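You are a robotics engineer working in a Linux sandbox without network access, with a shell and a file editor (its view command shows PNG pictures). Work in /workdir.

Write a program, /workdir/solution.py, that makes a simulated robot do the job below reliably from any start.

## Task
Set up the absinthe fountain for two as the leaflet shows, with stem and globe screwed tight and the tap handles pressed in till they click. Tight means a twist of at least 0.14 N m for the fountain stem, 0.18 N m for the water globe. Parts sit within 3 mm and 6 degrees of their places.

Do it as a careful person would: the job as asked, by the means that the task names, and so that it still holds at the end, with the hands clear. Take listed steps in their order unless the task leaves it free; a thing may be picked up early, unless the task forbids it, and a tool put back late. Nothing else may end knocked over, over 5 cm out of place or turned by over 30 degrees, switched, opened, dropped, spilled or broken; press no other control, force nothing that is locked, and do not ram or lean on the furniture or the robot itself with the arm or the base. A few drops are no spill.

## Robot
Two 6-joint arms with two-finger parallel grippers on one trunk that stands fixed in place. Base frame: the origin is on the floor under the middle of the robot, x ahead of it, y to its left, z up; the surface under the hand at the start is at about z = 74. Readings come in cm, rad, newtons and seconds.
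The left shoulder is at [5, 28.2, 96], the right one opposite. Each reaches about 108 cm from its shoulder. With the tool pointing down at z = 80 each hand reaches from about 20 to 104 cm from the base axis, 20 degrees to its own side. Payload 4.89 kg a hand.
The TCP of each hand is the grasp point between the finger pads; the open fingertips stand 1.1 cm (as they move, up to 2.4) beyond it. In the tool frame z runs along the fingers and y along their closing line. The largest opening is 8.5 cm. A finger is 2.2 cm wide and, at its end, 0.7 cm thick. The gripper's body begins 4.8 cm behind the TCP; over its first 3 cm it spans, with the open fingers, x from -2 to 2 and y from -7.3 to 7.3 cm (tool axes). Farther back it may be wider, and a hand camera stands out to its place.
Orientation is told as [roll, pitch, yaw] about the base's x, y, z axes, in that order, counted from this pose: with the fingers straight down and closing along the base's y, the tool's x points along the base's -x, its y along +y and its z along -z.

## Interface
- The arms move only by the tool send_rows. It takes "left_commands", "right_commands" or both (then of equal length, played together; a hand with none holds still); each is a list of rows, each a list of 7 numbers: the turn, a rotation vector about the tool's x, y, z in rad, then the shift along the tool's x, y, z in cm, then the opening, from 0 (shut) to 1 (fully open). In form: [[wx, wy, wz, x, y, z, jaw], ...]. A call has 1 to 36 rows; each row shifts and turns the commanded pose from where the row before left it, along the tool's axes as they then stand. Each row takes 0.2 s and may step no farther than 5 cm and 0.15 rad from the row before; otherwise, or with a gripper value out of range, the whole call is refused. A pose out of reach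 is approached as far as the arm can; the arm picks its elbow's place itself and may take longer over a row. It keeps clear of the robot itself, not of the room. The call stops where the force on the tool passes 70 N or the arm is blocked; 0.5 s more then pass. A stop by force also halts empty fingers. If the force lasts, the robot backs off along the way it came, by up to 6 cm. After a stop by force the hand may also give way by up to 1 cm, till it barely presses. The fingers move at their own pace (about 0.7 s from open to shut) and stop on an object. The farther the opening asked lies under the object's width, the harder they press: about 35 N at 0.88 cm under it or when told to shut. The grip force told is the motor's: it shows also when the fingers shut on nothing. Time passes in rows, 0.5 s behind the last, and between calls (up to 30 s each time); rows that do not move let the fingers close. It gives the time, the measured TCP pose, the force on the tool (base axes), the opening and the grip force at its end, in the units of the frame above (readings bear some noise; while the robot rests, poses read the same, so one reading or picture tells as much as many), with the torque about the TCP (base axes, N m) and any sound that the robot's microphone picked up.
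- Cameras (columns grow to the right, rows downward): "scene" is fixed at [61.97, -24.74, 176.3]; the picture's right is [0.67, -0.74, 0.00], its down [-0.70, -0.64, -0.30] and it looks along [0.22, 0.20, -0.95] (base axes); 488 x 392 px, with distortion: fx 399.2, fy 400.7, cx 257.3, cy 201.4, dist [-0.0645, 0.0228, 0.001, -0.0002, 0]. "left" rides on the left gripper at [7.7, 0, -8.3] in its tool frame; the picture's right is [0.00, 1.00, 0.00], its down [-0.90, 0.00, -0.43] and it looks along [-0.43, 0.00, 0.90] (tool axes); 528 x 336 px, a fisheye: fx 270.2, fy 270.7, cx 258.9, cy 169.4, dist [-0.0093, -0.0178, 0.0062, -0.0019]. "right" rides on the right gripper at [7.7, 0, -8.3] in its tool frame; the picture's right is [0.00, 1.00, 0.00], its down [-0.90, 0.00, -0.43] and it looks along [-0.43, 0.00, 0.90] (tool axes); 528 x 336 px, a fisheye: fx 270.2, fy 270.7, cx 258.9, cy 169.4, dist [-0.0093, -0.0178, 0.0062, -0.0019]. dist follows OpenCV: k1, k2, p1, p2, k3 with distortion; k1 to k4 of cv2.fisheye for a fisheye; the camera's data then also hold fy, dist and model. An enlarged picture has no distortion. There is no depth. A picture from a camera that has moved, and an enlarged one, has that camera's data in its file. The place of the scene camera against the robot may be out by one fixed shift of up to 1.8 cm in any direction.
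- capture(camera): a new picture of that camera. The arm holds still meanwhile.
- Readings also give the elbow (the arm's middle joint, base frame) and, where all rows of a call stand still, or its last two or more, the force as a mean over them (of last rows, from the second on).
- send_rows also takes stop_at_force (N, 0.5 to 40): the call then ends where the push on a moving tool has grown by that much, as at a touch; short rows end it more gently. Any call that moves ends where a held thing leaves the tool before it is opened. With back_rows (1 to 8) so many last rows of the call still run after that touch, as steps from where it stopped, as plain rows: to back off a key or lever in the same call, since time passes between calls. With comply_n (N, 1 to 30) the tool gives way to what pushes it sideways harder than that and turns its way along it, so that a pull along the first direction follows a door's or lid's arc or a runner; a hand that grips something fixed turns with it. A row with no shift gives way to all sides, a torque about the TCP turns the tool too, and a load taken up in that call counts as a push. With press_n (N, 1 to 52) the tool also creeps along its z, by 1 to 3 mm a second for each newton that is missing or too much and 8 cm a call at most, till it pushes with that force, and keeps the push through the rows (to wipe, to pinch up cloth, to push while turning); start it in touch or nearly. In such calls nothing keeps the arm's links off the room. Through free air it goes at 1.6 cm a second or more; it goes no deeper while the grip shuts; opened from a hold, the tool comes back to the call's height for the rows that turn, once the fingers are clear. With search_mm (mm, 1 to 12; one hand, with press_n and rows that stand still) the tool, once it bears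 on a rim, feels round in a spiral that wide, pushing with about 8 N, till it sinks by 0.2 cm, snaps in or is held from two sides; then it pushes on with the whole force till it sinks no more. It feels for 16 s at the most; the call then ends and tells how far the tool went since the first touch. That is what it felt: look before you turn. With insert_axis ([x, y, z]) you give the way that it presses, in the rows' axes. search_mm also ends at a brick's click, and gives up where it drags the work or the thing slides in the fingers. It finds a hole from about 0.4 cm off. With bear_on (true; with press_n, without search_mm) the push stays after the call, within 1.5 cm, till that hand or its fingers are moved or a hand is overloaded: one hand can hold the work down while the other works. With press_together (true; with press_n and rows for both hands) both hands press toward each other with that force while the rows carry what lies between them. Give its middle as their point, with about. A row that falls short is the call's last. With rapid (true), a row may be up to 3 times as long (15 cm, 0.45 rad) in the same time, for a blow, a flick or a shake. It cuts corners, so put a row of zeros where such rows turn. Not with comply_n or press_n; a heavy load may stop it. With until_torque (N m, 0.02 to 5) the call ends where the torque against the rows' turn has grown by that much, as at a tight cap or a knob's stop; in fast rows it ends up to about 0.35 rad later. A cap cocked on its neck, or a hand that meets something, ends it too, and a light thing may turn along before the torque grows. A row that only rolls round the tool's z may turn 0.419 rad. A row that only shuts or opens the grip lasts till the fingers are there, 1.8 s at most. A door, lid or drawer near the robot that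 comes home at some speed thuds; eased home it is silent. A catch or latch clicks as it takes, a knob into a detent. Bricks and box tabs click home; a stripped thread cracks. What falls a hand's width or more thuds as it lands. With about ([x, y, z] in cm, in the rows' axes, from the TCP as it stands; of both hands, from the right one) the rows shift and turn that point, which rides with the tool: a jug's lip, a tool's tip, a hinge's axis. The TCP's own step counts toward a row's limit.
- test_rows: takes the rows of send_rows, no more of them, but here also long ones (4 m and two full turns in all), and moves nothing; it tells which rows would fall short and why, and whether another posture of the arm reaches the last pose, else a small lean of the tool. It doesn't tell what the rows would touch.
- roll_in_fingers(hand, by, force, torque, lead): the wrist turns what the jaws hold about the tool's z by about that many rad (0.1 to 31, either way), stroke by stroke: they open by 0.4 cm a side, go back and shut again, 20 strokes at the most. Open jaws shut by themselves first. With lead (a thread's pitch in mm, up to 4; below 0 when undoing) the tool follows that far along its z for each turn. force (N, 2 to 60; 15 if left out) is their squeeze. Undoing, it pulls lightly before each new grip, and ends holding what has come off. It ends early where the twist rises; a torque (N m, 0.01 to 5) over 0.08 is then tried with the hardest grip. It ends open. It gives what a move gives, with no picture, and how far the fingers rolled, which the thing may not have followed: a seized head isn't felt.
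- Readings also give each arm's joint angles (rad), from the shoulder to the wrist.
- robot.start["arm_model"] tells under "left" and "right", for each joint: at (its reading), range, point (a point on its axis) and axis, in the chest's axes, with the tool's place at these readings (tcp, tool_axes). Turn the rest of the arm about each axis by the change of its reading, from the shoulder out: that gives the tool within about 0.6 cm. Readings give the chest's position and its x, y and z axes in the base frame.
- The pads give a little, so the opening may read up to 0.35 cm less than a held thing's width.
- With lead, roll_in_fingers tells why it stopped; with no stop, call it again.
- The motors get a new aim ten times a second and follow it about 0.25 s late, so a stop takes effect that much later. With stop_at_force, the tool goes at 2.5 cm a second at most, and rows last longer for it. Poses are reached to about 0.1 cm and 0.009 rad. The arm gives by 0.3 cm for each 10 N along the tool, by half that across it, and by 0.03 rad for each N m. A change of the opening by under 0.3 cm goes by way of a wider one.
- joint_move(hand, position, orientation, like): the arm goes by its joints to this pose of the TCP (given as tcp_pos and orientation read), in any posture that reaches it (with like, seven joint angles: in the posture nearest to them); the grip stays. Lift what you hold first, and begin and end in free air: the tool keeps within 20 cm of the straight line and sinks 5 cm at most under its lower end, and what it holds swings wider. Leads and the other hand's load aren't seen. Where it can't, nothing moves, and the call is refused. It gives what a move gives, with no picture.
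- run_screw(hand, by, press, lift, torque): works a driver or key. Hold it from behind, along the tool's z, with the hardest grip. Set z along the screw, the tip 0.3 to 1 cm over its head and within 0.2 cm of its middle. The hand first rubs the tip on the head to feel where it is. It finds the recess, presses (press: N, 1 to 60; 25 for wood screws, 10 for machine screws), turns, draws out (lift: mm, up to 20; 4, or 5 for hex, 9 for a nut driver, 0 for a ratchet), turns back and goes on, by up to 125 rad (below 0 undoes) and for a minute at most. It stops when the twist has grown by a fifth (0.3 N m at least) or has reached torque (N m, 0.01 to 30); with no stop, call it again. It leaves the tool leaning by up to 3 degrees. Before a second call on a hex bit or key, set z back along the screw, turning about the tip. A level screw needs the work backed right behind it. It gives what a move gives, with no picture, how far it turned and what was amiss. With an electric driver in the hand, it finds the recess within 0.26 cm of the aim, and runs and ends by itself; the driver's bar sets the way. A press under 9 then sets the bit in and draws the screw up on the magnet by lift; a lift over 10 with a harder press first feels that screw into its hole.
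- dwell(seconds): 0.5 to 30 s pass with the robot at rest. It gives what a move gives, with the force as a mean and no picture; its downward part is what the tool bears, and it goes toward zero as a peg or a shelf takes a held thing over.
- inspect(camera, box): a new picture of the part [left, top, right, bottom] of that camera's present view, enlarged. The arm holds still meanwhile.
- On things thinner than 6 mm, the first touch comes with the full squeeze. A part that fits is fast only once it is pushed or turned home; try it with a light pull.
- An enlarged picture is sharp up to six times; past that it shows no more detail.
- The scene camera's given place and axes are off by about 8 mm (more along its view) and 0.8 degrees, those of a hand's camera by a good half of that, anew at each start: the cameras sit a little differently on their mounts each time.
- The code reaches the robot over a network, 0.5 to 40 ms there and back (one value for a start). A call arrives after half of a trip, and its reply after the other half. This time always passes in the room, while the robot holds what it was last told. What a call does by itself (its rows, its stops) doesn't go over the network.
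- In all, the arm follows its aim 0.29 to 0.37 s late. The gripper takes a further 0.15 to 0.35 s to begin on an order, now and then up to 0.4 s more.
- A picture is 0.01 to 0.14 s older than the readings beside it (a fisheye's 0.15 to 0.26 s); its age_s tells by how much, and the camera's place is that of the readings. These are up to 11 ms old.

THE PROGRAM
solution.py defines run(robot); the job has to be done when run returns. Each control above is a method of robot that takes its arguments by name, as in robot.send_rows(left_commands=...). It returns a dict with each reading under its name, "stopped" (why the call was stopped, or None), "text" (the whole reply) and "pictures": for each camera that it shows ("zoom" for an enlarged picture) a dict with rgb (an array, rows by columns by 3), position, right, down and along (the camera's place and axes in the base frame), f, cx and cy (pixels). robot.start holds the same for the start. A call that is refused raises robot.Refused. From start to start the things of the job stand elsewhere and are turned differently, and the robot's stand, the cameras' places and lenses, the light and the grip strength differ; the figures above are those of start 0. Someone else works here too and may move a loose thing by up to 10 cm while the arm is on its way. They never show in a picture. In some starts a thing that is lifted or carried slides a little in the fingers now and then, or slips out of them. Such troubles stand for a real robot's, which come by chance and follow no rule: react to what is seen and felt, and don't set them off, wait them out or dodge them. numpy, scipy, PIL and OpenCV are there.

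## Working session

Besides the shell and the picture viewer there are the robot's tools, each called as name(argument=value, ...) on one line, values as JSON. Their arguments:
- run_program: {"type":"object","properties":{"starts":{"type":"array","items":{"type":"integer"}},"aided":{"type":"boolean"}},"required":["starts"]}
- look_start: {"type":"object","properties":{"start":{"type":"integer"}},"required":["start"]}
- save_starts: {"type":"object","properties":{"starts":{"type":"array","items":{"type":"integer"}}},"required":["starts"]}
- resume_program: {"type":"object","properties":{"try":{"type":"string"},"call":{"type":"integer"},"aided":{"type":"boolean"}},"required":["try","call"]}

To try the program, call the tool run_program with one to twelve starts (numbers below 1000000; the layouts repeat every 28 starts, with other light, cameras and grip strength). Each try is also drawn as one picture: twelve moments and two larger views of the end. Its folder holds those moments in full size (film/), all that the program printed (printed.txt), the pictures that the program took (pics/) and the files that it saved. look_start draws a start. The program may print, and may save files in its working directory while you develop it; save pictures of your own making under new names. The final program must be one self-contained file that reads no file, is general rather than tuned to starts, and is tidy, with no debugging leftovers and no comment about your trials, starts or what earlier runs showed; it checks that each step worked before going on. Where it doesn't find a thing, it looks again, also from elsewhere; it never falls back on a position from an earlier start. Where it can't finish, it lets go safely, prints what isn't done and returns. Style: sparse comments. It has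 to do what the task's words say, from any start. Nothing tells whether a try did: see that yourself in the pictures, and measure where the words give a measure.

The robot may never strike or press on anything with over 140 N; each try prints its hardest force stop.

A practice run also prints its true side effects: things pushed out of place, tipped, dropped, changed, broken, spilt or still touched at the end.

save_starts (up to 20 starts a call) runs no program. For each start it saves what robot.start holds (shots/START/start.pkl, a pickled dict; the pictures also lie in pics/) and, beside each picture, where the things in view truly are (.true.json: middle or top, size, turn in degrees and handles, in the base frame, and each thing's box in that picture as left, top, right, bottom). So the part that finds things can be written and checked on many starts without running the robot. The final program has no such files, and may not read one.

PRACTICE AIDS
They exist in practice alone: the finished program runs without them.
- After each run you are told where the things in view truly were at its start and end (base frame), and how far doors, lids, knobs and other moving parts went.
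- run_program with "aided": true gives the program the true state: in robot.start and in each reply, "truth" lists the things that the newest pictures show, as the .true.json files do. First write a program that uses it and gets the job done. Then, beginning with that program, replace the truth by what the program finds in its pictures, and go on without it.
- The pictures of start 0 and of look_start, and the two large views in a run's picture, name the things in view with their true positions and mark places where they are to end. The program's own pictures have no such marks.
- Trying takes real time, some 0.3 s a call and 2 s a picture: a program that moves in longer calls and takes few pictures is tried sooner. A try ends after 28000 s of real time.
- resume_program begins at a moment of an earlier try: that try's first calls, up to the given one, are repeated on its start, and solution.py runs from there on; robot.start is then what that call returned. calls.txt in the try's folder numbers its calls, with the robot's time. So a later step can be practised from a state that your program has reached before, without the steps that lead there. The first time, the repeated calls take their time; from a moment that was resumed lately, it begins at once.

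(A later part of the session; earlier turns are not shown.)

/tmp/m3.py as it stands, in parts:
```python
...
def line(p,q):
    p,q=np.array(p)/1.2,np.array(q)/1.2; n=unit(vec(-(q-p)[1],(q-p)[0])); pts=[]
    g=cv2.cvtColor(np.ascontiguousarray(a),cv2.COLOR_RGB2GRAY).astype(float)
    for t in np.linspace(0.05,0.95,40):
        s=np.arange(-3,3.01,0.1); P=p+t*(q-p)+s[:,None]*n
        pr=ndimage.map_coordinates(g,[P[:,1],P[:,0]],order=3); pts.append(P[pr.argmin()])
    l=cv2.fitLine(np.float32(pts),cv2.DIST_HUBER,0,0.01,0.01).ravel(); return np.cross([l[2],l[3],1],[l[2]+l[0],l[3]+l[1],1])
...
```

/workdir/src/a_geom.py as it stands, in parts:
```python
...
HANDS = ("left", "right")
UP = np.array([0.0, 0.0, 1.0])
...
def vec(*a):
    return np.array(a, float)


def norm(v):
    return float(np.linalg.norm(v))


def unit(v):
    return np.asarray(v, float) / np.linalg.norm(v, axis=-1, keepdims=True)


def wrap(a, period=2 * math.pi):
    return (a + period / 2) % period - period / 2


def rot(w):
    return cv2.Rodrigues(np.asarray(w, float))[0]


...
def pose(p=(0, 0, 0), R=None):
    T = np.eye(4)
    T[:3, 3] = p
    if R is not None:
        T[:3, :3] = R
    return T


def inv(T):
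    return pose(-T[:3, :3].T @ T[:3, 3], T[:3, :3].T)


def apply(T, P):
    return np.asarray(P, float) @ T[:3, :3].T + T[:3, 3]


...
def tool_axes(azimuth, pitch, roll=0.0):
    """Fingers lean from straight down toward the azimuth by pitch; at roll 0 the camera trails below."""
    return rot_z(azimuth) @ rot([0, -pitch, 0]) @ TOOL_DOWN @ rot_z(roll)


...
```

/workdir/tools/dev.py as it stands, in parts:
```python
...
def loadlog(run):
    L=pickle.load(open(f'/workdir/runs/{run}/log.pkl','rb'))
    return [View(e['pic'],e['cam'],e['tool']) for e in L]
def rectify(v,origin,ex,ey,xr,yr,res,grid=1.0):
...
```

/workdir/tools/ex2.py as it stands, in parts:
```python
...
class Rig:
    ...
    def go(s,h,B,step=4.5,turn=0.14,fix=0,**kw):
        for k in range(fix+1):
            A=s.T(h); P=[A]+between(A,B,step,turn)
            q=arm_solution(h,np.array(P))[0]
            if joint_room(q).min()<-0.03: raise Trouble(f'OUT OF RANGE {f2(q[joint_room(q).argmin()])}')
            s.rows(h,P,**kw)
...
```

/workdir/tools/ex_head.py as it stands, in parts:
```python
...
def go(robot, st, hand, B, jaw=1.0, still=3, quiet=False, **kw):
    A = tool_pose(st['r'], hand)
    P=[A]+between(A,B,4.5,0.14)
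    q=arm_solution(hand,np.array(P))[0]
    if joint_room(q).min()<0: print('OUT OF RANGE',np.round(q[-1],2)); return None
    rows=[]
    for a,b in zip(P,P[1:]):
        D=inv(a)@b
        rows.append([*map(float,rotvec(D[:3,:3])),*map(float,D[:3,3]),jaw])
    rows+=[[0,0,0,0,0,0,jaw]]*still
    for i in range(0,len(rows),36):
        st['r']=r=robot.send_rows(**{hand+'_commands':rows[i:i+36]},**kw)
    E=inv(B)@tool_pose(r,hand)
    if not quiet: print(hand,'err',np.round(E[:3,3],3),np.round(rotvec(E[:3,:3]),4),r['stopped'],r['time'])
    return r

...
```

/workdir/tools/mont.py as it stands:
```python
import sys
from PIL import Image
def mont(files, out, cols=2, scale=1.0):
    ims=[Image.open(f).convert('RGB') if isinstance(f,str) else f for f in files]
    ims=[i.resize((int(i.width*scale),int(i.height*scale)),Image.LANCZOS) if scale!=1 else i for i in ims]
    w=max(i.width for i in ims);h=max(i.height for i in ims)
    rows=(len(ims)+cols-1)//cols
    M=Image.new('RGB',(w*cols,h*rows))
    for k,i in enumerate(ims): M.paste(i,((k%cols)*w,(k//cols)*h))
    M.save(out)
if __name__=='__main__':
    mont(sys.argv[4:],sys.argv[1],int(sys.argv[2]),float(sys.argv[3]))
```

run_program(starts=[4,10,11,17])

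```text
start 4: the program ran to its end; ended at 8 s after 10 calls; force stops 0; side effects: none; picture: runs/007_start4/film.png
truly, at the start (base frame, cm): fountain base middle [83.0, -8.0, 76.6], turned 180.0 degrees; tap crossbar middle [92.9, 5.8, 75.1], turned 159.0 degrees; ice basket middle [75.4, 4.5, 75.9], turned -22.0 degrees; fountain lid middle [72.2, -19.9, 76.0], turned -71.0 degrees; absinthe glass middle [62.6, -11.8, 79.3], turned -1.0 degrees; slotted spoon middle [62.6, 12.8, 75.3], turned 171.0 degrees; sugar cube middle [84.6, -18.3, 74.8], turned 102.0 degrees; absinthe glass middle [48.7, -10.1, 79.3], turned -154.0 degrees; slotted spoon middle [61.5, 6.1, 75.3], turned 171.0 degrees; sugar cube middle [80.1, -20.6, 74.8], turned 131.0 degrees; fountain stem middle [106.5, -10.5, 84.3], turned -89.0 degrees; tap handle middle [96.5, 14.5, 75.9], turned 149.0 degrees; tap handle middle [86.7, 14.2, 75.9], turned -32.0 degrees; water globe middle [104.6, -29.7, 80.7], turned 85.0 degrees; spoon rest middle [61.8, 9.5, 74.6], turned 171.0 degrees; leaflet middle [75.9, -37.2, 87.3], turned 178.0 degrees
truly, at the end (base frame, cm): fountain base middle [83.0, -8.0, 76.6], turned 180.0 degrees; tap crossbar middle [92.9, 5.8, 75.1], turned 159.0 degrees; ice basket middle [75.4, 4.5, 75.9], turned -22.0 degrees; fountain lid middle [72.2, -19.9, 76.0], turned -71.0 degrees; absinthe glass middle [62.6, -11.8, 79.3], turned -1.0 degrees; slotted spoon middle [62.6, 12.8, 75.3], turned 171.0 degrees; sugar cube middle [84.6, -18.3, 74.8], turned 102.0 degrees; absinthe glass middle [48.7, -10.1, 79.3], turned -154.0 degrees; slotted spoon middle [61.5, 6.1, 75.3], turned 171.0 degrees; sugar cube middle [80.1, -20.6, 74.8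], turned 131.0 degrees; fountain stem middle [106.5, -10.5, 84.3], turned -89.0 degrees; tap handle middle [96.5, 14.5, 75.9], turned 149.0 degrees; tap handle middle [86.7, 14.2, 75.9], turned -32.0 degrees; water globe middle [104.6, -29.7, 80.7], turned 85.0 degrees; leaflet middle [75.9, -37.2, 87.3], turned 178.0 degrees; peg board middle [106.5, -17.0, 75.1], turned -179.0 degrees

start 10: the program ran to its end; ended at 8 s after 10 calls; force stops 0; side effects: none; picture: runs/007_start10/film.png
truly, at the start (base frame, cm): fountain base middle [83.0, -2.0, 76.6], turned -90.0 degrees; tap crossbar middle [61.3, 5.8, 75.1], turned 87.0 degrees; ice basket middle [67.3, -13.4, 75.9], turned 163.0 degrees; fountain lid middle [95.4, -1.2, 76.0], turned -6.0 degrees; absinthe glass middle [84.9, -29.7, 79.3], turned -134.0 degrees; slotted spoon middle [68.0, -33.4, 75.3], turned -98.0 degrees; sugar cube middle [60.1, -11.3, 74.8], turned -155.0 degrees; absinthe glass middle [95.4, -13.3, 79.3], turned -97.0 degrees; slotted spoon middle [74.8, -34.4, 75.3], turned -98.0 degrees; sugar cube middle [84.3, -39.1, 74.8], turned 112.0 degrees; fountain stem middle [78.0, 26.4, 84.3], turned 6.0 degrees; tap handle middle [70.1, 9.5, 75.9], turned 155.0 degrees; tap handle middle [72.3, -5.0, 75.9], turned 13.0 degrees; water globe middle [105.9, 30.3, 79.0], turned -141.0 degrees; spoon rest middle [71.4, -34.1, 74.6], turned -98.0 degrees; drying block middle [63.8, 26.0, 75.0], turned -90.0 degrees
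truly, at the end (base frame, cm): fountain base middle [83.0, -2.0, 76.6], turned -90.0 degrees; tap crossbar middle [61.3, 5.8, 75.1], turned 87.0 degrees; ice basket middle [67.3, -13.4, 75.9], turned 163.0 degrees; fountain lid middle [95.4, -1.2, 76.0], turned -6.0 degrees; absinthe glass middle [84.9, -29.7, 79.3], turned -134.0 degrees; slotted spoon middle [68.0, -33.4, 75.3], turned -98.0 degrees; sugar cube middle [60.1, -11.3, 74.8], turned -155.0 degrees; absinthe glass middle [95.4, -13.3, 79.3], turned -97.0 degrees; slotted spoon middle [74.8, -34.4, 75.3], turned -98.0 degrees; sugar cube middle [84.3, -39.1, 74.8], turned 112.0 degrees; fountain stem middle [78.0, 26.4, 84.3], turned 6.0 degrees; tap handle middle [70.1, 9.5, 75.9], turned 155.0 degrees; tap handle middle [72.3, -5.0, 75.9], turned 13.0 degrees; water globe middle [105.9, 30.3, 79.0], turned -141.0 degrees; peg board middle [84.5, 27.0, 75.1], turned -84.0 degrees; spoon rest middle [71.4, -34.1, 74.6], turned -98.0 degrees

start 11: the program ran to its end; ended at 8 s after 10 calls; force stops 0; side effects: none; picture: runs/007_start11/film.png
truly, at the start (base frame, cm): fountain base middle [78.5, 10.6, 76.6], turned -135.0 degrees; tap crossbar middle [82.7, -2.6, 75.1], turned -128.0 degrees; ice basket middle [46.4, -11.3, 75.9], turned 75.0 degrees; fountain lid middle [56.0, -5.0, 76.0], turned 120.0 degrees; absinthe glass middle [57.8, 14.9, 79.3], turned -27.0 degrees; slotted spoon middle [46.8, 7.5, 75.3], turned -138.0 degrees; sugar cube middle [65.9, -1.9, 74.8], turned -117.0 degrees; absinthe glass middle [60.4, -14.5, 79.3], turned -76.0 degrees; slotted spoon middle [51.4, 2.4, 75.3], turned -138.0 degrees; sugar cube middle [55.9, -25.9, 74.8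], turned -115.0 degrees; fountain stem middle [98.2, 34.3, 84.3], turned -57.0 degrees; tap handle middle [83.2, 35.9, 75.9], turned -52.0 degrees; tap handle middle [82.9, 30.3, 75.9], turned 61.0 degrees; water globe middle [106.3, 19.8, 81.9], turned -142.0 degrees; drying block middle [84.7, 44.0, 75.0], turned -135.0 degrees; spoon rest middle [48.9, 4.8, 74.6], turned -138.0 degrees
truly, at the end (base frame, cm): fountain base middle [78.5, 10.6, 76.6], turned -135.0 degrees; tap crossbar middle [82.7, -2.6, 75.1], turned -128.0 degrees; ice basket middle [46.4, -11.3, 75.9], turned 75.0 degrees; fountain lid middle [56.0, -5.0, 76.0], turned 120.0 degrees; absinthe glass middle [57.8, 14.9, 79.3], turned -27.0 degrees; slotted spoon middle [46.8, 7.5, 75.3], turned -138.0 degrees; sugar cube middle [65.9, -1.9, 74.8], turned -117.0 degrees; absinthe glass middle [60.4, -14.5, 79.3], turned -76.0 degrees; slotted spoon middle [51.4, 2.4, 75.3], turned -138.0 degrees; sugar cube middle [55.9, -25.9, 74.8], turned -115.0 degrees; fountain stem middle [98.2, 34.3, 84.3], turned -57.0 degrees; tap handle middle [83.2, 35.9, 75.9], turned -52.0 degrees; tap handle middle [82.9, 30.3, 75.9], turned 61.0 degrees; water globe middle [106.3, 19.8, 81.9], turned -142.0 degrees; leaflet middle [83.9, -23.4, 87.3], turned -133.0 degrees; peg board middle [101.7, 28.9, 75.1], turned -147.0 degrees

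start 17: the program ran to its end; ended at 8 s after 10 calls; force stops 0; side effects: none; picture: runs/007_start17/film.png
truly, at the start (base frame, cm): fountain base middle [83.0, 3.0, 76.6], turned -90.0 degrees; tap crossbar middle [66.3, 9.8, 75.1], turned -51.0 degrees; ice basket middle [62.6, -5.2, 75.9], turned 125.0 degrees; fountain lid middle [72.2, -7.8, 76.0], turned -8.0 degrees; absinthe glass middle [92.2, -28.3, 79.3], turned 18.0 degrees; slotted spoon middle [65.8, -23.9, 75.3], turned -101.0 degrees; sugar cube middle [91.3, -19.1, 74.8], turned 128.0 degrees; absinthe glass middle [82.8, -23.6, 79.3], turned -50.0 degrees; slotted spoon middle [72.5, -25.1, 75.3], turned -101.0 degrees; sugar cube middle [92.3, 0.0, 74.8], turned -136.0 degrees; fountain stem middle [77.1, 29.4, 84.3], turned 11.0 degrees; tap handle middle [66.9, 47.3, 75.9], turned -166.0 degrees; tap handle middle [74.3, 40.7, 75.9], turned 162.0 degrees; water globe middle [102.9, 28.1, 79.0], turned 97.0 degrees; drying block middle [63.8, 31.0, 75.0], turned -90.0 degrees; peg board middle [83.4, 30.7, 75.1], turned -79.0 degrees
truly, at the end (base frame, cm): fountain base middle [83.0, 3.0, 76.6], turned -90.0 degrees; tap crossbar middle [66.3, 9.8, 75.1], turned -51.0 degrees; ice basket middle [62.6, -5.2, 75.9], turned 125.0 degrees; fountain lid middle [72.2, -7.8, 76.0], turned -8.0 degrees; absinthe glass middle [92.2, -28.3, 79.3], turned 18.0 degrees; slotted spoon middle [65.8, -23.9, 75.3], turned -101.0 degrees; sugar cube middle [91.3, -19.1, 74.8], turned 128.0 degrees; absinthe glass middle [82.8, -23.6, 79.3], turned -50.0 degrees; slotted spoon middle [72.5, -25.1, 75.3], turned -101.0 degrees; sugar cube middle [92.3, 0.0, 74.8], turned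 -136.0 degrees; fountain stem middle [77.1, 29.4, 84.3], turned 11.0 degrees; tap handle middle [66.9, 47.3, 75.9], turned -166.0 degrees; tap handle middle [74.3, 40.7, 75.9], turned 162.0 degrees; water globe middle [102.9, 28.1, 79.0], turned 97.0 degrees; peg board middle [83.4, 30.7, 75.1], turned -79.0 degrees; spoon rest middle [69.1, -24.8, 74.6], turned -101.0 degrees
```

```bash
cd /workdir; ls -l --time-style=full-iso runs/*/log.pkl runs/*/solution.py | tail -20
```

```text
-rw-r--r-- 1 agent agent      668 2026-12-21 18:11:17.647524876 +0000 runs/002_start0/solution.py
-rw-r--r-- 1 agent agent     3520 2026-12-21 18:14:48.034010757 +0000 runs/003_start0/solution.py
-rw-r--r-- 1 agent agent 23207601 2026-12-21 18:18:09.760457251 +0000 runs/004_start0/log.pkl
-rw-r--r-- 1 agent agent    10494 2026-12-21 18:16:42.990389024 +0000 runs/004_start0/solution.py
-rw-r--r-- 1 agent agent  4338284 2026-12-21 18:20:34.304463089 +0000 runs/005_start0/log.pkl
-rw-r--r-- 1 agent agent     9641 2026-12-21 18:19:52.914567489 +0000 runs/005_start0/solution.py
-rw-r--r-- 1 agent agent    11767 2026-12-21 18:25:57.866183074 +0000 runs/006_start0/solution.py
-rw-r--r-- 1 agent agent  4837472 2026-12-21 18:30:07.952486262 +0000 runs/007_start10/log.pkl
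-rw-r--r-- 1 agent agent    11623 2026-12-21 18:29:46.988574747 +0000 runs/007_start10/solution.py
-rw-r--r-- 1 agent agent  4837472 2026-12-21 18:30:09.944486343 +0000 runs/007_start11/log.pkl
-rw-r--r-- 1 agent agent    11623 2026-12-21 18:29:46.794671539 +0000 runs/007_start11/solution.py
-rw-r--r-- 1 agent agent  4837472 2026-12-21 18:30:09.260486315 +0000 runs/007_start17/log.pkl
-rw-r--r-- 1 agent agent    11623 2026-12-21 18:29:46.593380976 +0000 runs/007_start17/solution.py
-rw-r--r-- 1 agent agent  4837472 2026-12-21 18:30:08.056486266 +0000 runs/007_start4/log.pkl
-rw-r--r-- 1 agent agent    11623 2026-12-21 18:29:45.672860434 +0000 runs/007_start4/solution.py
```

```bash
cd /workdir
cat > /tmp/m4.py <<'EOF'
exec(open('/workdir/tools/dev.py').read())
ims=[]
for s in (4,10):
    V=loadlog(f'007_start{s}')
    ims+=[Image.fromarray(v.rgb) for v in V[3:9]]
mont(ims,'/workdir/view/a.png',4,0.85)
ims=[]
for s in (4,10,11,17):
    V=loadlog(f'007_start{s}')
    A=np.array([np.array(rectify(v,(0,0,74),(0,-1,0),(1,0,0),(-80,60),(15,150),0.3,0)).astype(float) for v in V[2:9]])
    A[A.sum(-1)==0]=np.nan
    im=Image.fromarray(np.nan_to_num(np.nanmedian(A,0)).astype(np.uint8)); d=ImageDraw.Draw(im,'RGBA')
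    for y in range(-60,81,20): d.line([(80-y)/0.3,0,(80-y)/0.3,600],fill=(255,0,255,90)); d.text(((80-y)/0.3,2),str(y))
    for x in range(20,150,20): d.line([0,(150-x)/0.3,600,(150-x)/0.3],fill=(255,0,255,90)); d.text((2,(150-x)/0.3),str(x))
    ims.append(im)
mont(ims,'/workdir/view/b.png',4)
EOF
python3 /tmp/m4.py 2>/dev/null
```

```text
(no output)
```

View /workdir/view/a.png

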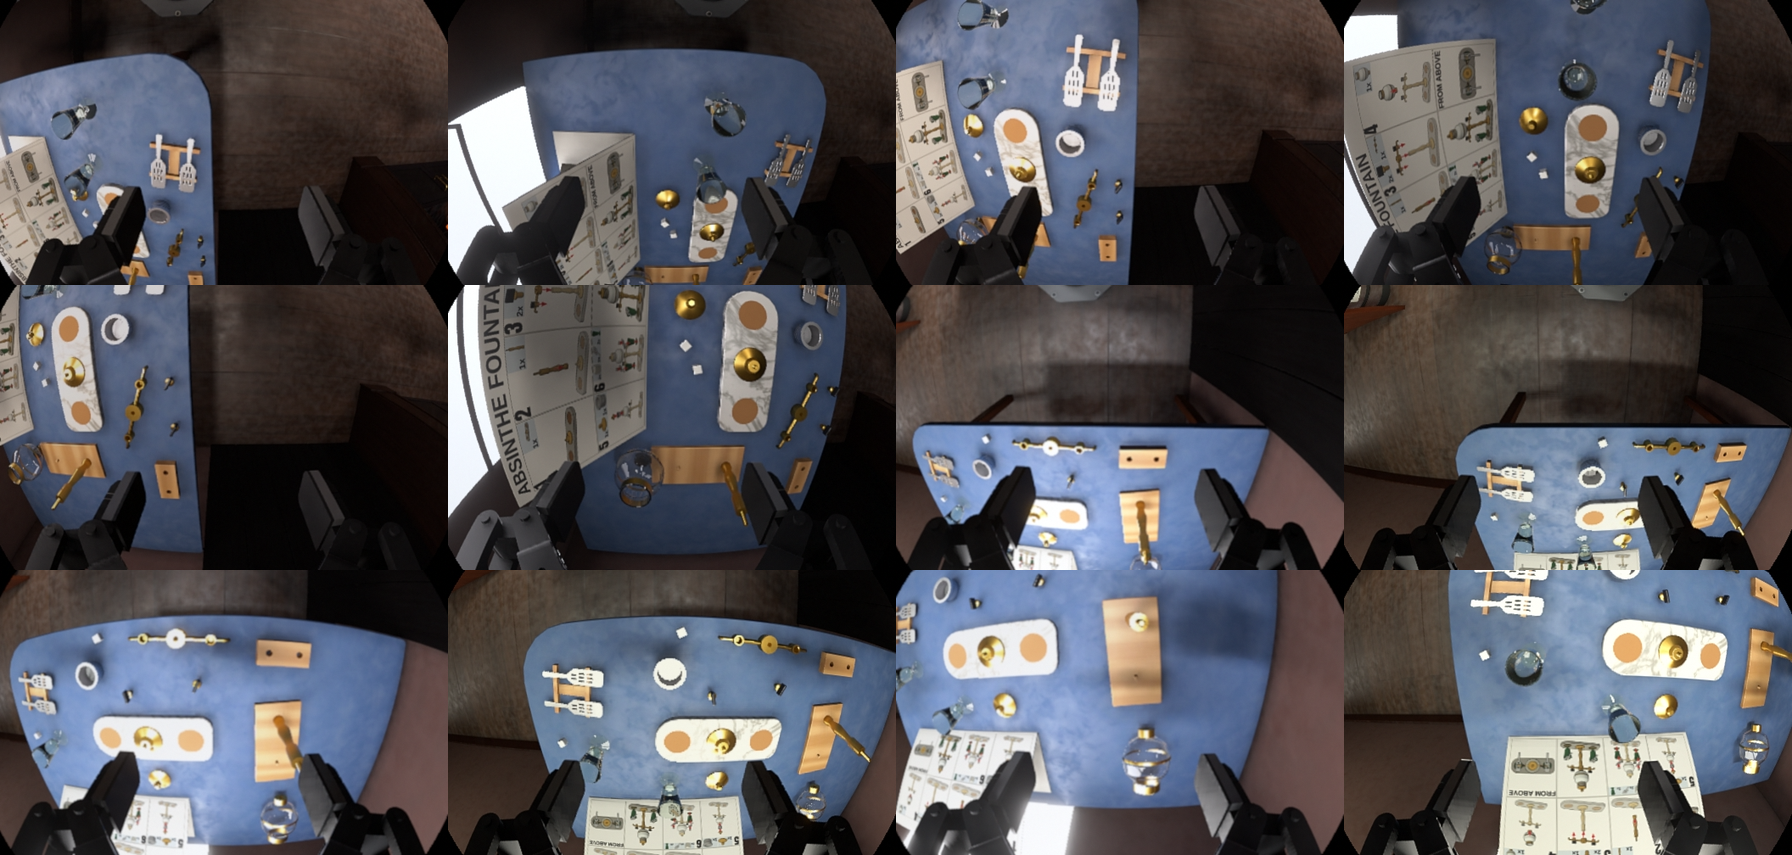

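View /workdir/view/b.png

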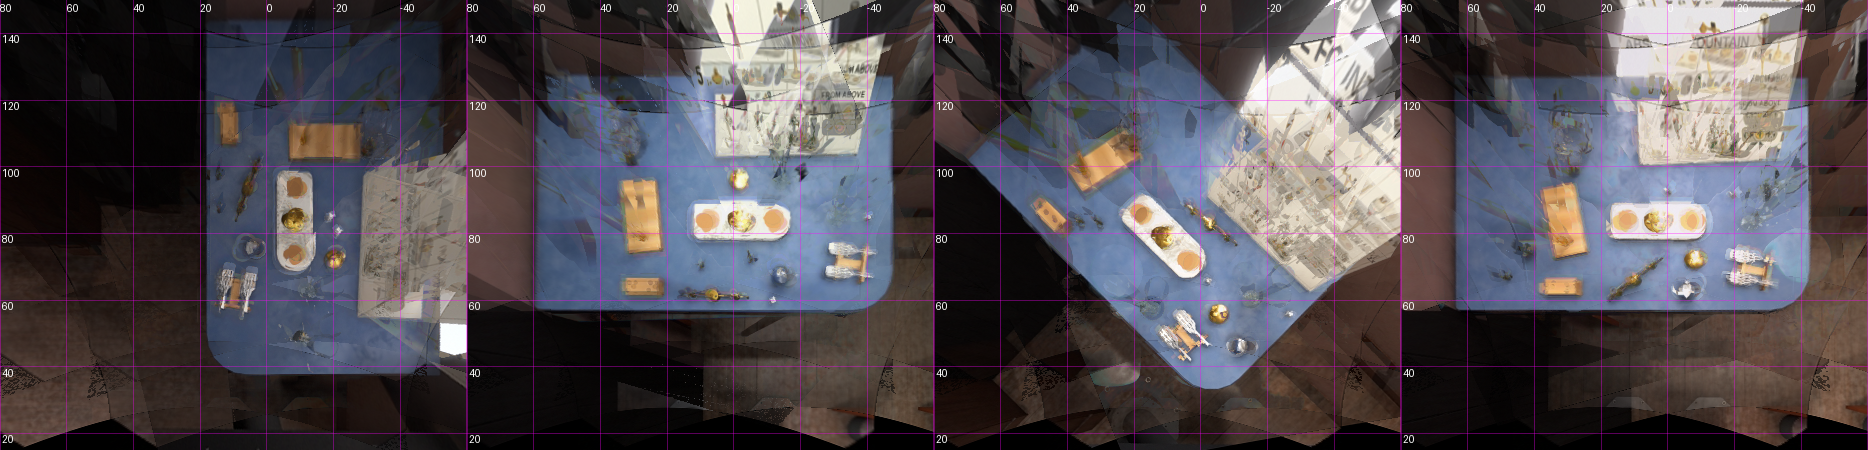

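```bash
cd /workdir
cat > src/b_kin.py <<'EOF'


# ---------------------------------------------------------------- the arm's kinematics and bulk

UPPER_ARM, FOREARM, WRIST, TOOL = 42.5, 39.22, 10.0, 24.21
SHOULDER_SIDE, WRIST_SIDE = 13.8, 13.4
JOINT_RANGE = np.array([[-2.9, 2.9], [-1.6, 1.9], [0.14, 2.8], [-1.1, 4.7], [0.3, 2.85], [-3.02, 3.02]])
FULL_OPENING = 8.5


def side_of(hand):
    return 1 if hand == "left" else -1


def other(hand):
    return "right" if hand == "left" else "left"


def arm_foot(hand):
    return vec(6, 42 * side_of(hand), 96)


def arm_plane(bearing):
    u = np.stack([np.cos(bearing), np.sin(bearing), 0 * bearing], 1)
    return u, np.cross(UP, u)


def joints_for(hand, T):
    """Joint angles (n, 6) for tool poses, in the posture the robot starts in; nan where out of reach."""
    T = np.asarray(T).reshape(-1, 4, 4)
    s = side_of(hand)
    x, z = T[:, :3, 0], T[:, :3, 2]
    d = T[:, :3, 3] - TOOL * z - arm_foot(hand)
    with np.errstate(invalid="ignore", divide="ignore"):
        bearing = np.arctan2(d[:, 1], d[:, 0]) + s * np.arcsin(WRIST_SIDE / np.hypot(d[:, 0], d[:, 1]))
        u, n = arm_plane(bearing)
        a5 = unit(np.cross(z, n))
        r, h = ((d - WRIST * a5) * u).sum(1), d[:, 2] - WRIST * a5[:, 2]
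        q3 = np.arccos((r * r + h * h - UPPER_ARM ** 2 - FOREARM ** 2) / (2 * UPPER_ARM * FOREARM))
        q2 = np.arctan2(r, h) - np.arctan2(FOREARM * np.sin(q3), UPPER_ARM + FOREARM * np.cos(q3))
        q4 = wrap(q2 + q3 - np.arctan2(-a5[:, 2], (a5 * u).sum(1)) - 1.8) + 1.8
        q5 = math.pi / 2 + s * np.arcsin(np.clip((z * n).sum(1), -1, 1))
        q6 = s * np.arctan2((np.cross(a5, x) * z).sum(1), -(a5 * x).sum(1))
    return np.stack([-s * bearing, q2, q3, q4, q5, q6], 1)


def joint_room(q):
    """How far joint angles are from their nearest limit; negative if out of range."""
    return np.nan_to_num(np.minimum(q - JOINT_RANGE[:, 0], JOINT_RANGE[:, 1] - q), nan=-1).min(-1)


def arm_at(hand, q):
    """Tool poses (n, 4, 4) and the centres of the balls that fill the arm (n, m, 3)."""
    s, foot = side_of(hand), arm_foot(hand)
    u, n = arm_plane(-s * q[:, 0])
    sin, cos = (lambda a: np.sin(a)[:, None]), (lambda a: np.cos(a)[:, None])
    elbow = foot + UPPER_ARM * (sin(q[:, 1]) * u + cos(q[:, 1]) * UP)
    w1 = elbow + FOREARM * (sin(q[:, 1] + q[:, 2]) * u + cos(q[:, 1] + q[:, 2]) * UP)
    t = q[:, 1] + q[:, 2] - q[:, 3]
    a5 = cos(t) * u - sin(t) * UP
    z = sin(q[:, 4]) * np.cross(n, a5) - s * cos(q[:, 4]) * n
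    x = -cos(q[:, 5]) * a5 + s * sin(q[:, 5]) * np.cross(z, a5)
    w2 = w1 - s * WRIST_SIDE * n
    w3 = w2 + WRIST * a5
    T = np.tile(np.eye(4), (len(q), 1, 1))
    T[:, :3] = np.stack([x, np.cross(z, x), z, w3 + TOOL * z], 2)
    inward = -s * n
    balls = [w1 + (elbow - w1) * k / 8 for k in range(8)]
    balls += [w1 - 2 * inward, w1 + 6.5 * inward, w2, w2 - 2.5 * a5, w2 + 5 * a5, w3, w3 - 2.5 * z, w3 + 4.5 * z]
    balls += [elbow + k * inward for k in (0, 7, 14.5)]
    balls += [elbow + (foot - elbow) * k / 7 + SHOULDER_SIDE * inward for k in range(1, 6)]
    return T, np.stack(balls, 1)


ARM_RADII = np.array([4.5] * 6 + [5, 5.8] + [4.6] * 8 + [6.4] * 3 + [5.8] * 5)


def fingertip(opening):
    """How far the fingertips stand beyond the TCP."""
    return 2.43 - 5.715 + math.sqrt(5.715 ** 2 - (opening / 2 - 0.55) ** 2)


def gripper_balls(opening):
    """Rows of x, y, z, radius in the tool frame; the first PAD_BALLS are the pads and their backs."""
    a, tip = opening / 2, fingertip(opening)
    pad = [(x, a + 0.33, tip - 0.33 - z, 0.33) for x in (-0.77, 0, 0.77) for z in (0, 1, 2, 3.1)]
    pad += [(0, a + 0.7, tip - z, 0.7) for z in (1.3, 2.4, 3.5)]
    inner, outer = vec(a + 0.7, tip - 4.5), vec(a + 2.6, tip - 5.1)
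    knuckle = vec(5.8 + 0.2 * a, -6.5 - 0.45 * a)
    links = [inner, (inner + outer) / 2, outer, (outer + knuckle) / 2, knuckle, 0.6 * inner + 0.4 * vec(1.3, -8)]
    links = [(x, y, z, 0.85) for y, z in links for x in (-1, 1)] + [(0, 1.8, -7.6, 2), (0, 3.6, -9, 2)]
    body = [(0, 0, -6.7, 1.85), (2.7, 0, -10.7, 1.2), (7.9, 0, -10.2, 2), (5.2, 0, -11.5, 1.1), (0, 0, -12.3, 3.9),
            (0, 0, -16, 4), (-4.7, 0, -9.6, 2), (-4.7, 0, -11.3, 2)]
    mirror = [1, -1, 1, 1]
    return np.vstack([pad, np.multiply(pad, mirror), links, np.multiply(links, mirror), body])


PAD_BALLS = 30
EOF
cat > src/d_shapes.py <<'EOF'


# ---------------------------------------------------------------- shapes

def polygon_distance(P, corners):
    e = np.roll(corners, -1, 0) - corners
    dx, dy = P[:, :1] - corners[:, 0], P[:, 1:2] - corners[:, 1]
    t = np.clip((dx * e[:, 0] + dy * e[:, 1]) / (e * e).sum(1), 0, 1)
    d = np.sqrt(((dx - t * e[:, 0]) ** 2 + (dy - t * e[:, 1]) ** 2).min(1))
    crossed = ((dy < 0) != (dy < e[:, 1])) & ((dx * e[:, 1] < dy * e[:, 0]) == (e[:, 1] > 0))
    return np.where(crossed.sum(1) % 2, -d, d)


def along(path, step):
    """Evenly spread points on a polyline, with its directions there."""
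    path = np.asarray(path, float)
    e = np.diff(path, axis=0)
    s = np.r_[0, np.cumsum(np.linalg.norm(e, axis=1))]
    n = max(1, round(s[-1] / step))
    at = (np.arange(n) + 0.5) * s[-1] / n
    k = np.searchsorted(s, at) - 1
    return path[k] + unit(e[k]) * (at - s[k])[:, None], unit(e[k])


def ring(r, z, step, x=0.0):
    a = np.linspace(0, 2 * math.pi, max(8, round(2 * math.pi * r / step)), endpoint=False)
    return np.c_[x + r * np.cos(a), r * np.sin(a), z + 0 * a], np.c_[-np.sin(a), np.cos(a), 0 * a]


def loop(corners, z):
    return [(x, y, z) for x, y in [*corners, corners[0]]]


def rectangle(x0, x1, y0, y1):
    return [(x0, y0), (x1, y0), (x1, y1), (x0, y1)]


def mirrored(half):
    return [(x, -y) for x, y in half] + half[::-1]


class Lathe:
    """A profile of (radius, height) turned about z. rings: its sharp edges and markings."""

    def __init__(self, profile, rings=(), at=None):
        self.profile, self.rings = np.array(profile, float), rings
        self.at = np.eye(4) if at is None else at
        self.section = np.vstack([self.profile, self.profile[::-1] * [-1, 1]])
        r, (z0, z1) = self.profile[:, 0].max(), self.profile[[0, -1], 1]
        self.box = vec((-r, -r, z0), (r, r, z1))

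    def distance(self, P):
        return polygon_distance(np.c_[np.hypot(P[:, 0], P[:, 1]), P[:, 2]], self.section)

    def skin(self, step):
        rz = np.vstack([along(self.profile, step)[0], self.profile[[0, self.profile[:, 0].argmax(), -1]]])
        return np.vstack([ring(r, z, step)[0] for r, z in rz])

    def edges(self, eye, step):
        out = [ring(r, z, step) for r, z in self.rings]
        rz, d = along(self.profile, step)
        with np.errstate(divide="ignore", invalid="ignore"):
            c = (d[:, 1] * rz[:, 0] - d[:, 0] * (rz[:, 1] - eye[2])) / (d[:, 1] * math.hypot(eye[0], eye[1]))
        keep = np.abs(c) < 0.97
        for sign in (1, -1):
            a = math.atan2(eye[1], eye[0]) + sign * np.arccos(c[keep])
            out.append(tuple(np.c_[v[keep, 0] * np.cos(a), v[keep, 0] * np.sin(a), v[keep, 1]] for v in (rz, d)))
        return out


class Prism:
    """An outline drawn up along z."""

    def __init__(self, corners, z0, z1, at=None, edged=True):
        self.corners, self.z0, self.z1, self.edged = np.array(corners, float), z0, z1, edged
        self.at = np.eye(4) if at is None else at
        self.box = vec((*self.corners.min(0), z0), (*self.corners.max(0), z1))

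    def distance(self, P):
        flat, high = polygon_distance(P, self.corners), np.maximum(self.z0 - P[:, 2], P[:, 2] - self.z1)
        return np.hypot(np.maximum(flat, 0), np.maximum(high, 0)) + np.minimum(np.maximum(flat, high), 0)

    def skin(self, step):
        levels = (self.z0, self.z1) if self.z1 - self.z0 > 0.3 else (self.z0,)
        return np.vstack([part for z in levels for part in (along(loop(self.corners, z), step)[0],
                                                           loop(self.corners, z))])

    def edges(self, eye, step):
        if not self.edged:
            return []
        if self.z1 - self.z0 < 0.3:
            return [along(loop(self.corners, (self.z0 + self.z1) / 2), step)]
        out = [along(loop(self.corners, z), step) for z in (self.z0, self.z1)]
        if len(self.corners) == 4:
            out += [along([(x, y, self.z0), (x, y, self.z1)], step) for x, y in self.corners]
        return out


class Shape:
    """Solids and drawn lines. turns: how many turns about z look alike (0: all)."""

    def __init__(self, solids, lines=(), turns=1, step=0.5, clear=False):
        self.solids, self.lines, self.turns, self.step, self.clear = solids, lines, turns, step, clear
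        self.skin = np.vstack([apply(s.at, s.skin(2.5 * step)) for s in solids])
        self.box = vec(self.skin.min(0), self.skin.max(0))
        self.middle = self.box.mean(0)
        self.radius = np.linalg.norm(self.skin - self.middle, axis=1).max()
        self.sketches = {}

    def distance(self, P, limit):
        """Signed distance from the surface; beyond limit only a lower bound."""
        best = np.full(len(P), np.inf)
        for s in self.solids:
            Q = (P - s.at[:3, 3]) @ s.at[:3, :3]
            d = np.maximum(s.box[0] - Q, Q - s.box[1]).max(1)
            near = d < limit
            if near.any():
                d[near] = s.distance(Q[near])
            best = np.minimum(best, d)
        return best

    def edges(self, eye, step=None):
        """Points and directions of the edges and outlines that show from eye, in the shape's frame."""
        step = step or self.step
        parts = [along(line, step) for line in self.lines]
        for s in self.solids:
            parts += [(apply(s.at, p), d @ s.at[:3, :3].T) for p, d in s.edges(apply(inv(s.at), eye), step)]
        P, D = np.vstack([p for p, _ in parts]), np.vstack([d for _, d in parts])
        if self.clear:
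            return P, D
        ways = np.geomspace(0.12, min(2 * self.radius, 16), 14)
        probes = P[:, None] + unit(eye - P)[:, None] * ways[:, None]
        seen = (self.distance(probes.reshape(-1, 3), 0.01).reshape(len(P), -1) > -0.025).all(1)
        return P[seen], D[seen]


def rod(r, x0, x1, z):
    return Lathe([(r, x0), (r, x1)], at=pose((0, 0, z), rot([0, math.pi / 2, 0])))


def block(length, width, height, **more):
    return Shape([Prism(rectangle(-length / 2, length / 2, -width / 2, width / 2), 0, height)], **more)


def quarter(x, y, r, start):
    return [(x + r * math.cos(a), y + r * math.sin(a)) for a in np.linspace(start, start - math.pi / 2, 5)]


TABLE_Z = 74.0
COASTER_X, COASTER_Z, HUB_Z, HUB_STUD = 9.7, 1.85, 4.0, 1.2
STEM_Z, STEM_STUD = 15.1, 3.2
BAR_Z, SOCKET_X, PIN = 2.2, 6.5, 1.6
GLOBE_Z, BASKET_DEPTH, BASKET_Z, LID_PLUG = 13.5, 3.05, 3.9, 0.6
GLASS_Z, SPOON_Z, SPOON_OFFSET, SUGAR = 10.6, 0.2, 2.65, 1.6

SHAPES = {
    "base": Shape([
        Prism(mirrored(quarter(-11.8, 2.8, 2.7, math.pi) + quarter(9.5, 0.5, 5, math.pi / 2)), 0, 1.8),
        Lathe([(3.4, 1.8), (3.4, 2.1), (1.58, 3), (1.2, HUB_Z)], [(3.4, 2.1), (1.58, 3), (1.2, HUB_Z)]),
        Lathe([(0.37, HUB_Z), (0.37, HUB_Z + HUB_STUD)]),
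        *[Lathe([(2.9, 1.8), (2.9, COASTER_Z)], [(2.9, COASTER_Z)], pose((x, 0, 0))) for x in (-COASTER_X, COASTER_X)],
    ], step=0.7),
    "stem": Shape([
        Lathe([(1.2, 0), (1.2, 1.4), (0.8, 2.2), (1.28, 5.1), (0.8, 9.3), (0.8, 10.2), (1.17, 10.8), (1.17, STEM_Z)],
              [(1.2, 0), (1.17, STEM_Z)]),
        Lathe([(0.37, STEM_Z), (0.37, STEM_Z + STEM_STUD)], [(0.3, STEM_Z + STEM_STUD)]),
    ], turns=0, step=0.4),
    "bar": Shape([
        Lathe([(1.8, 0), (1.8, BAR_Z)], [(1.8, 0), (1.8, BAR_Z), (0.46, BAR_Z)]),
        *[Lathe([(1, 0), (1, BAR_Z)], [(1, 0), (1, BAR_Z), (0.66, BAR_Z)], pose((x, 0, 0)))
          for x in (-SOCKET_X, SOCKET_X)],
        rod(0.49, -5.6, 5.6, 1.32), rod(0.36, 7.4, 9.5, 1.33), rod(0.36, -9.5, -7.4, 1.33),
        *[Lathe([(0.36, 0), (0.36, 1.2)], at=pose((x, 0, 0))) for x in (-COASTER_X, COASTER_X)],
    ], turns=2, step=0.4),
    "handle": Shape([
        Lathe([(0.46, 0), (0.55, 0.15), (0.55, PIN)], [(0.46, 0)]),
        Lathe([(0.85, PIN), (0.85, 1.9), (0.4, 2.1)], [(0.85, PIN), (0.85, 1.9)]),
        Prism(rectangle(-1.27, 1.27, -0.24, 0.24), 2.1, 3.77),
    ], turns=2, step=0.22),
    "globe": Shape([
        Lathe([(1.5, 0), (1.5, 1.5)], [(1.5, 0), (1.5, 1.5)]),
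        Lathe([(1.5, 1.5), (3.8, 3), (5.1, 6), (4.8, 9), (3.3, 11.5)], [(5, 5.5)]),
        Lathe([(3.4, 11.5), (3.4, GLOBE_Z)], [(3.4, 11.5), (3.4, GLOBE_Z), (2.6, GLOBE_Z)]),
    ], turns=0, step=0.6, clear=True),
    "basket": Shape([
        Lathe([(2.45, 0), (2.45, BASKET_DEPTH)], [(2.45, 0)]),
        Lathe([(2.9, BASKET_DEPTH), (2.9, BASKET_Z)], [(2.9, BASKET_DEPTH), (2.9, BASKET_Z), (2.15, BASKET_Z)]),
    ], turns=0),
    "lid": Shape([
        Lathe([(2.1, 0), (2.1, LID_PLUG)]),
        Lathe([(2.9, LID_PLUG), (2.9, 0.9), (1, 1.9), (0.5, 2), (0.5, 2.4), (0.9, 2.7), (0.9, 3.6), (0.5, 4)],
              [(2.9, LID_PLUG), (2.9, 0.9), (0.9, 2.7), (0.9, 3.6), (0.5, 4)]),
    ], turns=0, step=0.4),
    "glass": Shape([
        Lathe([(2.55, 0), (2.55, 0.3), (0.75, 0.9), (0.75, 2.3), (1.9, 3.7), (2.9, GLASS_Z)],
              [(2.55, 0.15), (2.9, GLASS_Z)]),
    ], turns=0, clear=True),
    "spoon": Shape([
        Prism(mirrored([(-6.95, 1), (-6.75, 1.45), (-6.25, 1.7), (-0.5, 1.7), (1, 0.58), (1.01, 0.39), (6.6, 0.63),
                        (6.96, 0.3)]), 0, SPOON_Z),
    ], [loop(rectangle(x, x + 1.2, y - 0.15, y + 0.15), SPOON_Z)
        for x, ys in ((-4.62, (-0.8, 0, 0.8)), (-2.82, (-0.8, 0, 0.8)), (-1.12, (-0.4, 0.4))) for y in ys], step=0.45),
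    "sugar": block(SUGAR, SUGAR, SUGAR, turns=4, step=0.25),
    "board": Shape([Prism(rectangle(-10.5, 10.5, -5, 5), 0, 1.2)]
                   + [Lathe([(0.33, 1.2), (0.33, 2.2)], at=pose((x, 0, 0))) for x in (-6.5, 5)], step=1),
    "drying block": block(10.4, 4.8, 2, turns=2, step=0.7),
    "spoon rest": Shape([Prism(rectangle(x - 0.5, x + 0.5, -5.5, 5.5), 0, 1.2) for x in (-3.75, 3.75)]
                        + [Prism(rectangle(-3.25, 3.25, -1.3, 1.3), 0, 0.5)], turns=2, step=0.7),
    "leaflet": Shape([
        Prism([(0, 0), (19.3, 0), (15.5, 26.5), (15.3, 26.5)], -21, 21, pose(R=vec((0, 0, 1), (1, 0, 0), (0, 1, 0))),
              edged=False),
    ], [[(-21, 0, 0), (21, 0, 0), (21, 15.3, 26.5), (-21, 15.3, 26.5), (-21, 0, 0)]], step=1.5),
}
EOF
python3 - <<'EOF'
exec(open('/workdir/tools/dev.py').read())
for h in HANDS:
    T=np.array([pose((70,10*side_of(h),90),tool_axes(a,p,r)) for a,p,r in [(0.3,0.5,0.2),(-1,0.8,2.0),(2,0.3,-2)]])
    q=joints_for(h,T); print(np.abs(arm_at(h,q)[0]-T).max())
import time
for n,s in SHAPES.items():
    t=time.time(); P,D=s.edges(vec(10,15,30)); print(n,len(s.skin),len(P),round((time.time()-t)*1e3,1),'ms')
EOF
sed -i 's/arm_solution(hand,np.array(P))\[0\]/joints_for(hand,np.array(P))/' tools/ex_head.py; sed -i 's/arm_solution(h,np.array(P))\[0\]/joints_for(h,np.array(P))/' tools/ex2.py
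```

```text
1.4210854715202004e-14
1.4210854715202004e-14
base 288 262 10.2 ms
stem 192 120 4.3 ms
bar 391 205 14.0 ms
handle 117 97 5.7 ms
globe 267 223 2.7 ms
basket 120 102 3.7 ms
lid 148 107 4.7 ms
glass 149 104 1.0 ms
spoon 46 128 2.7 ms
sugar 30 58 2.2 ms
board 124 100 4.7 ms
drying block 44 73 2.2 ms
spoon rest 106 143 6.3 ms
leaflet 50 97 1.6 ms
```

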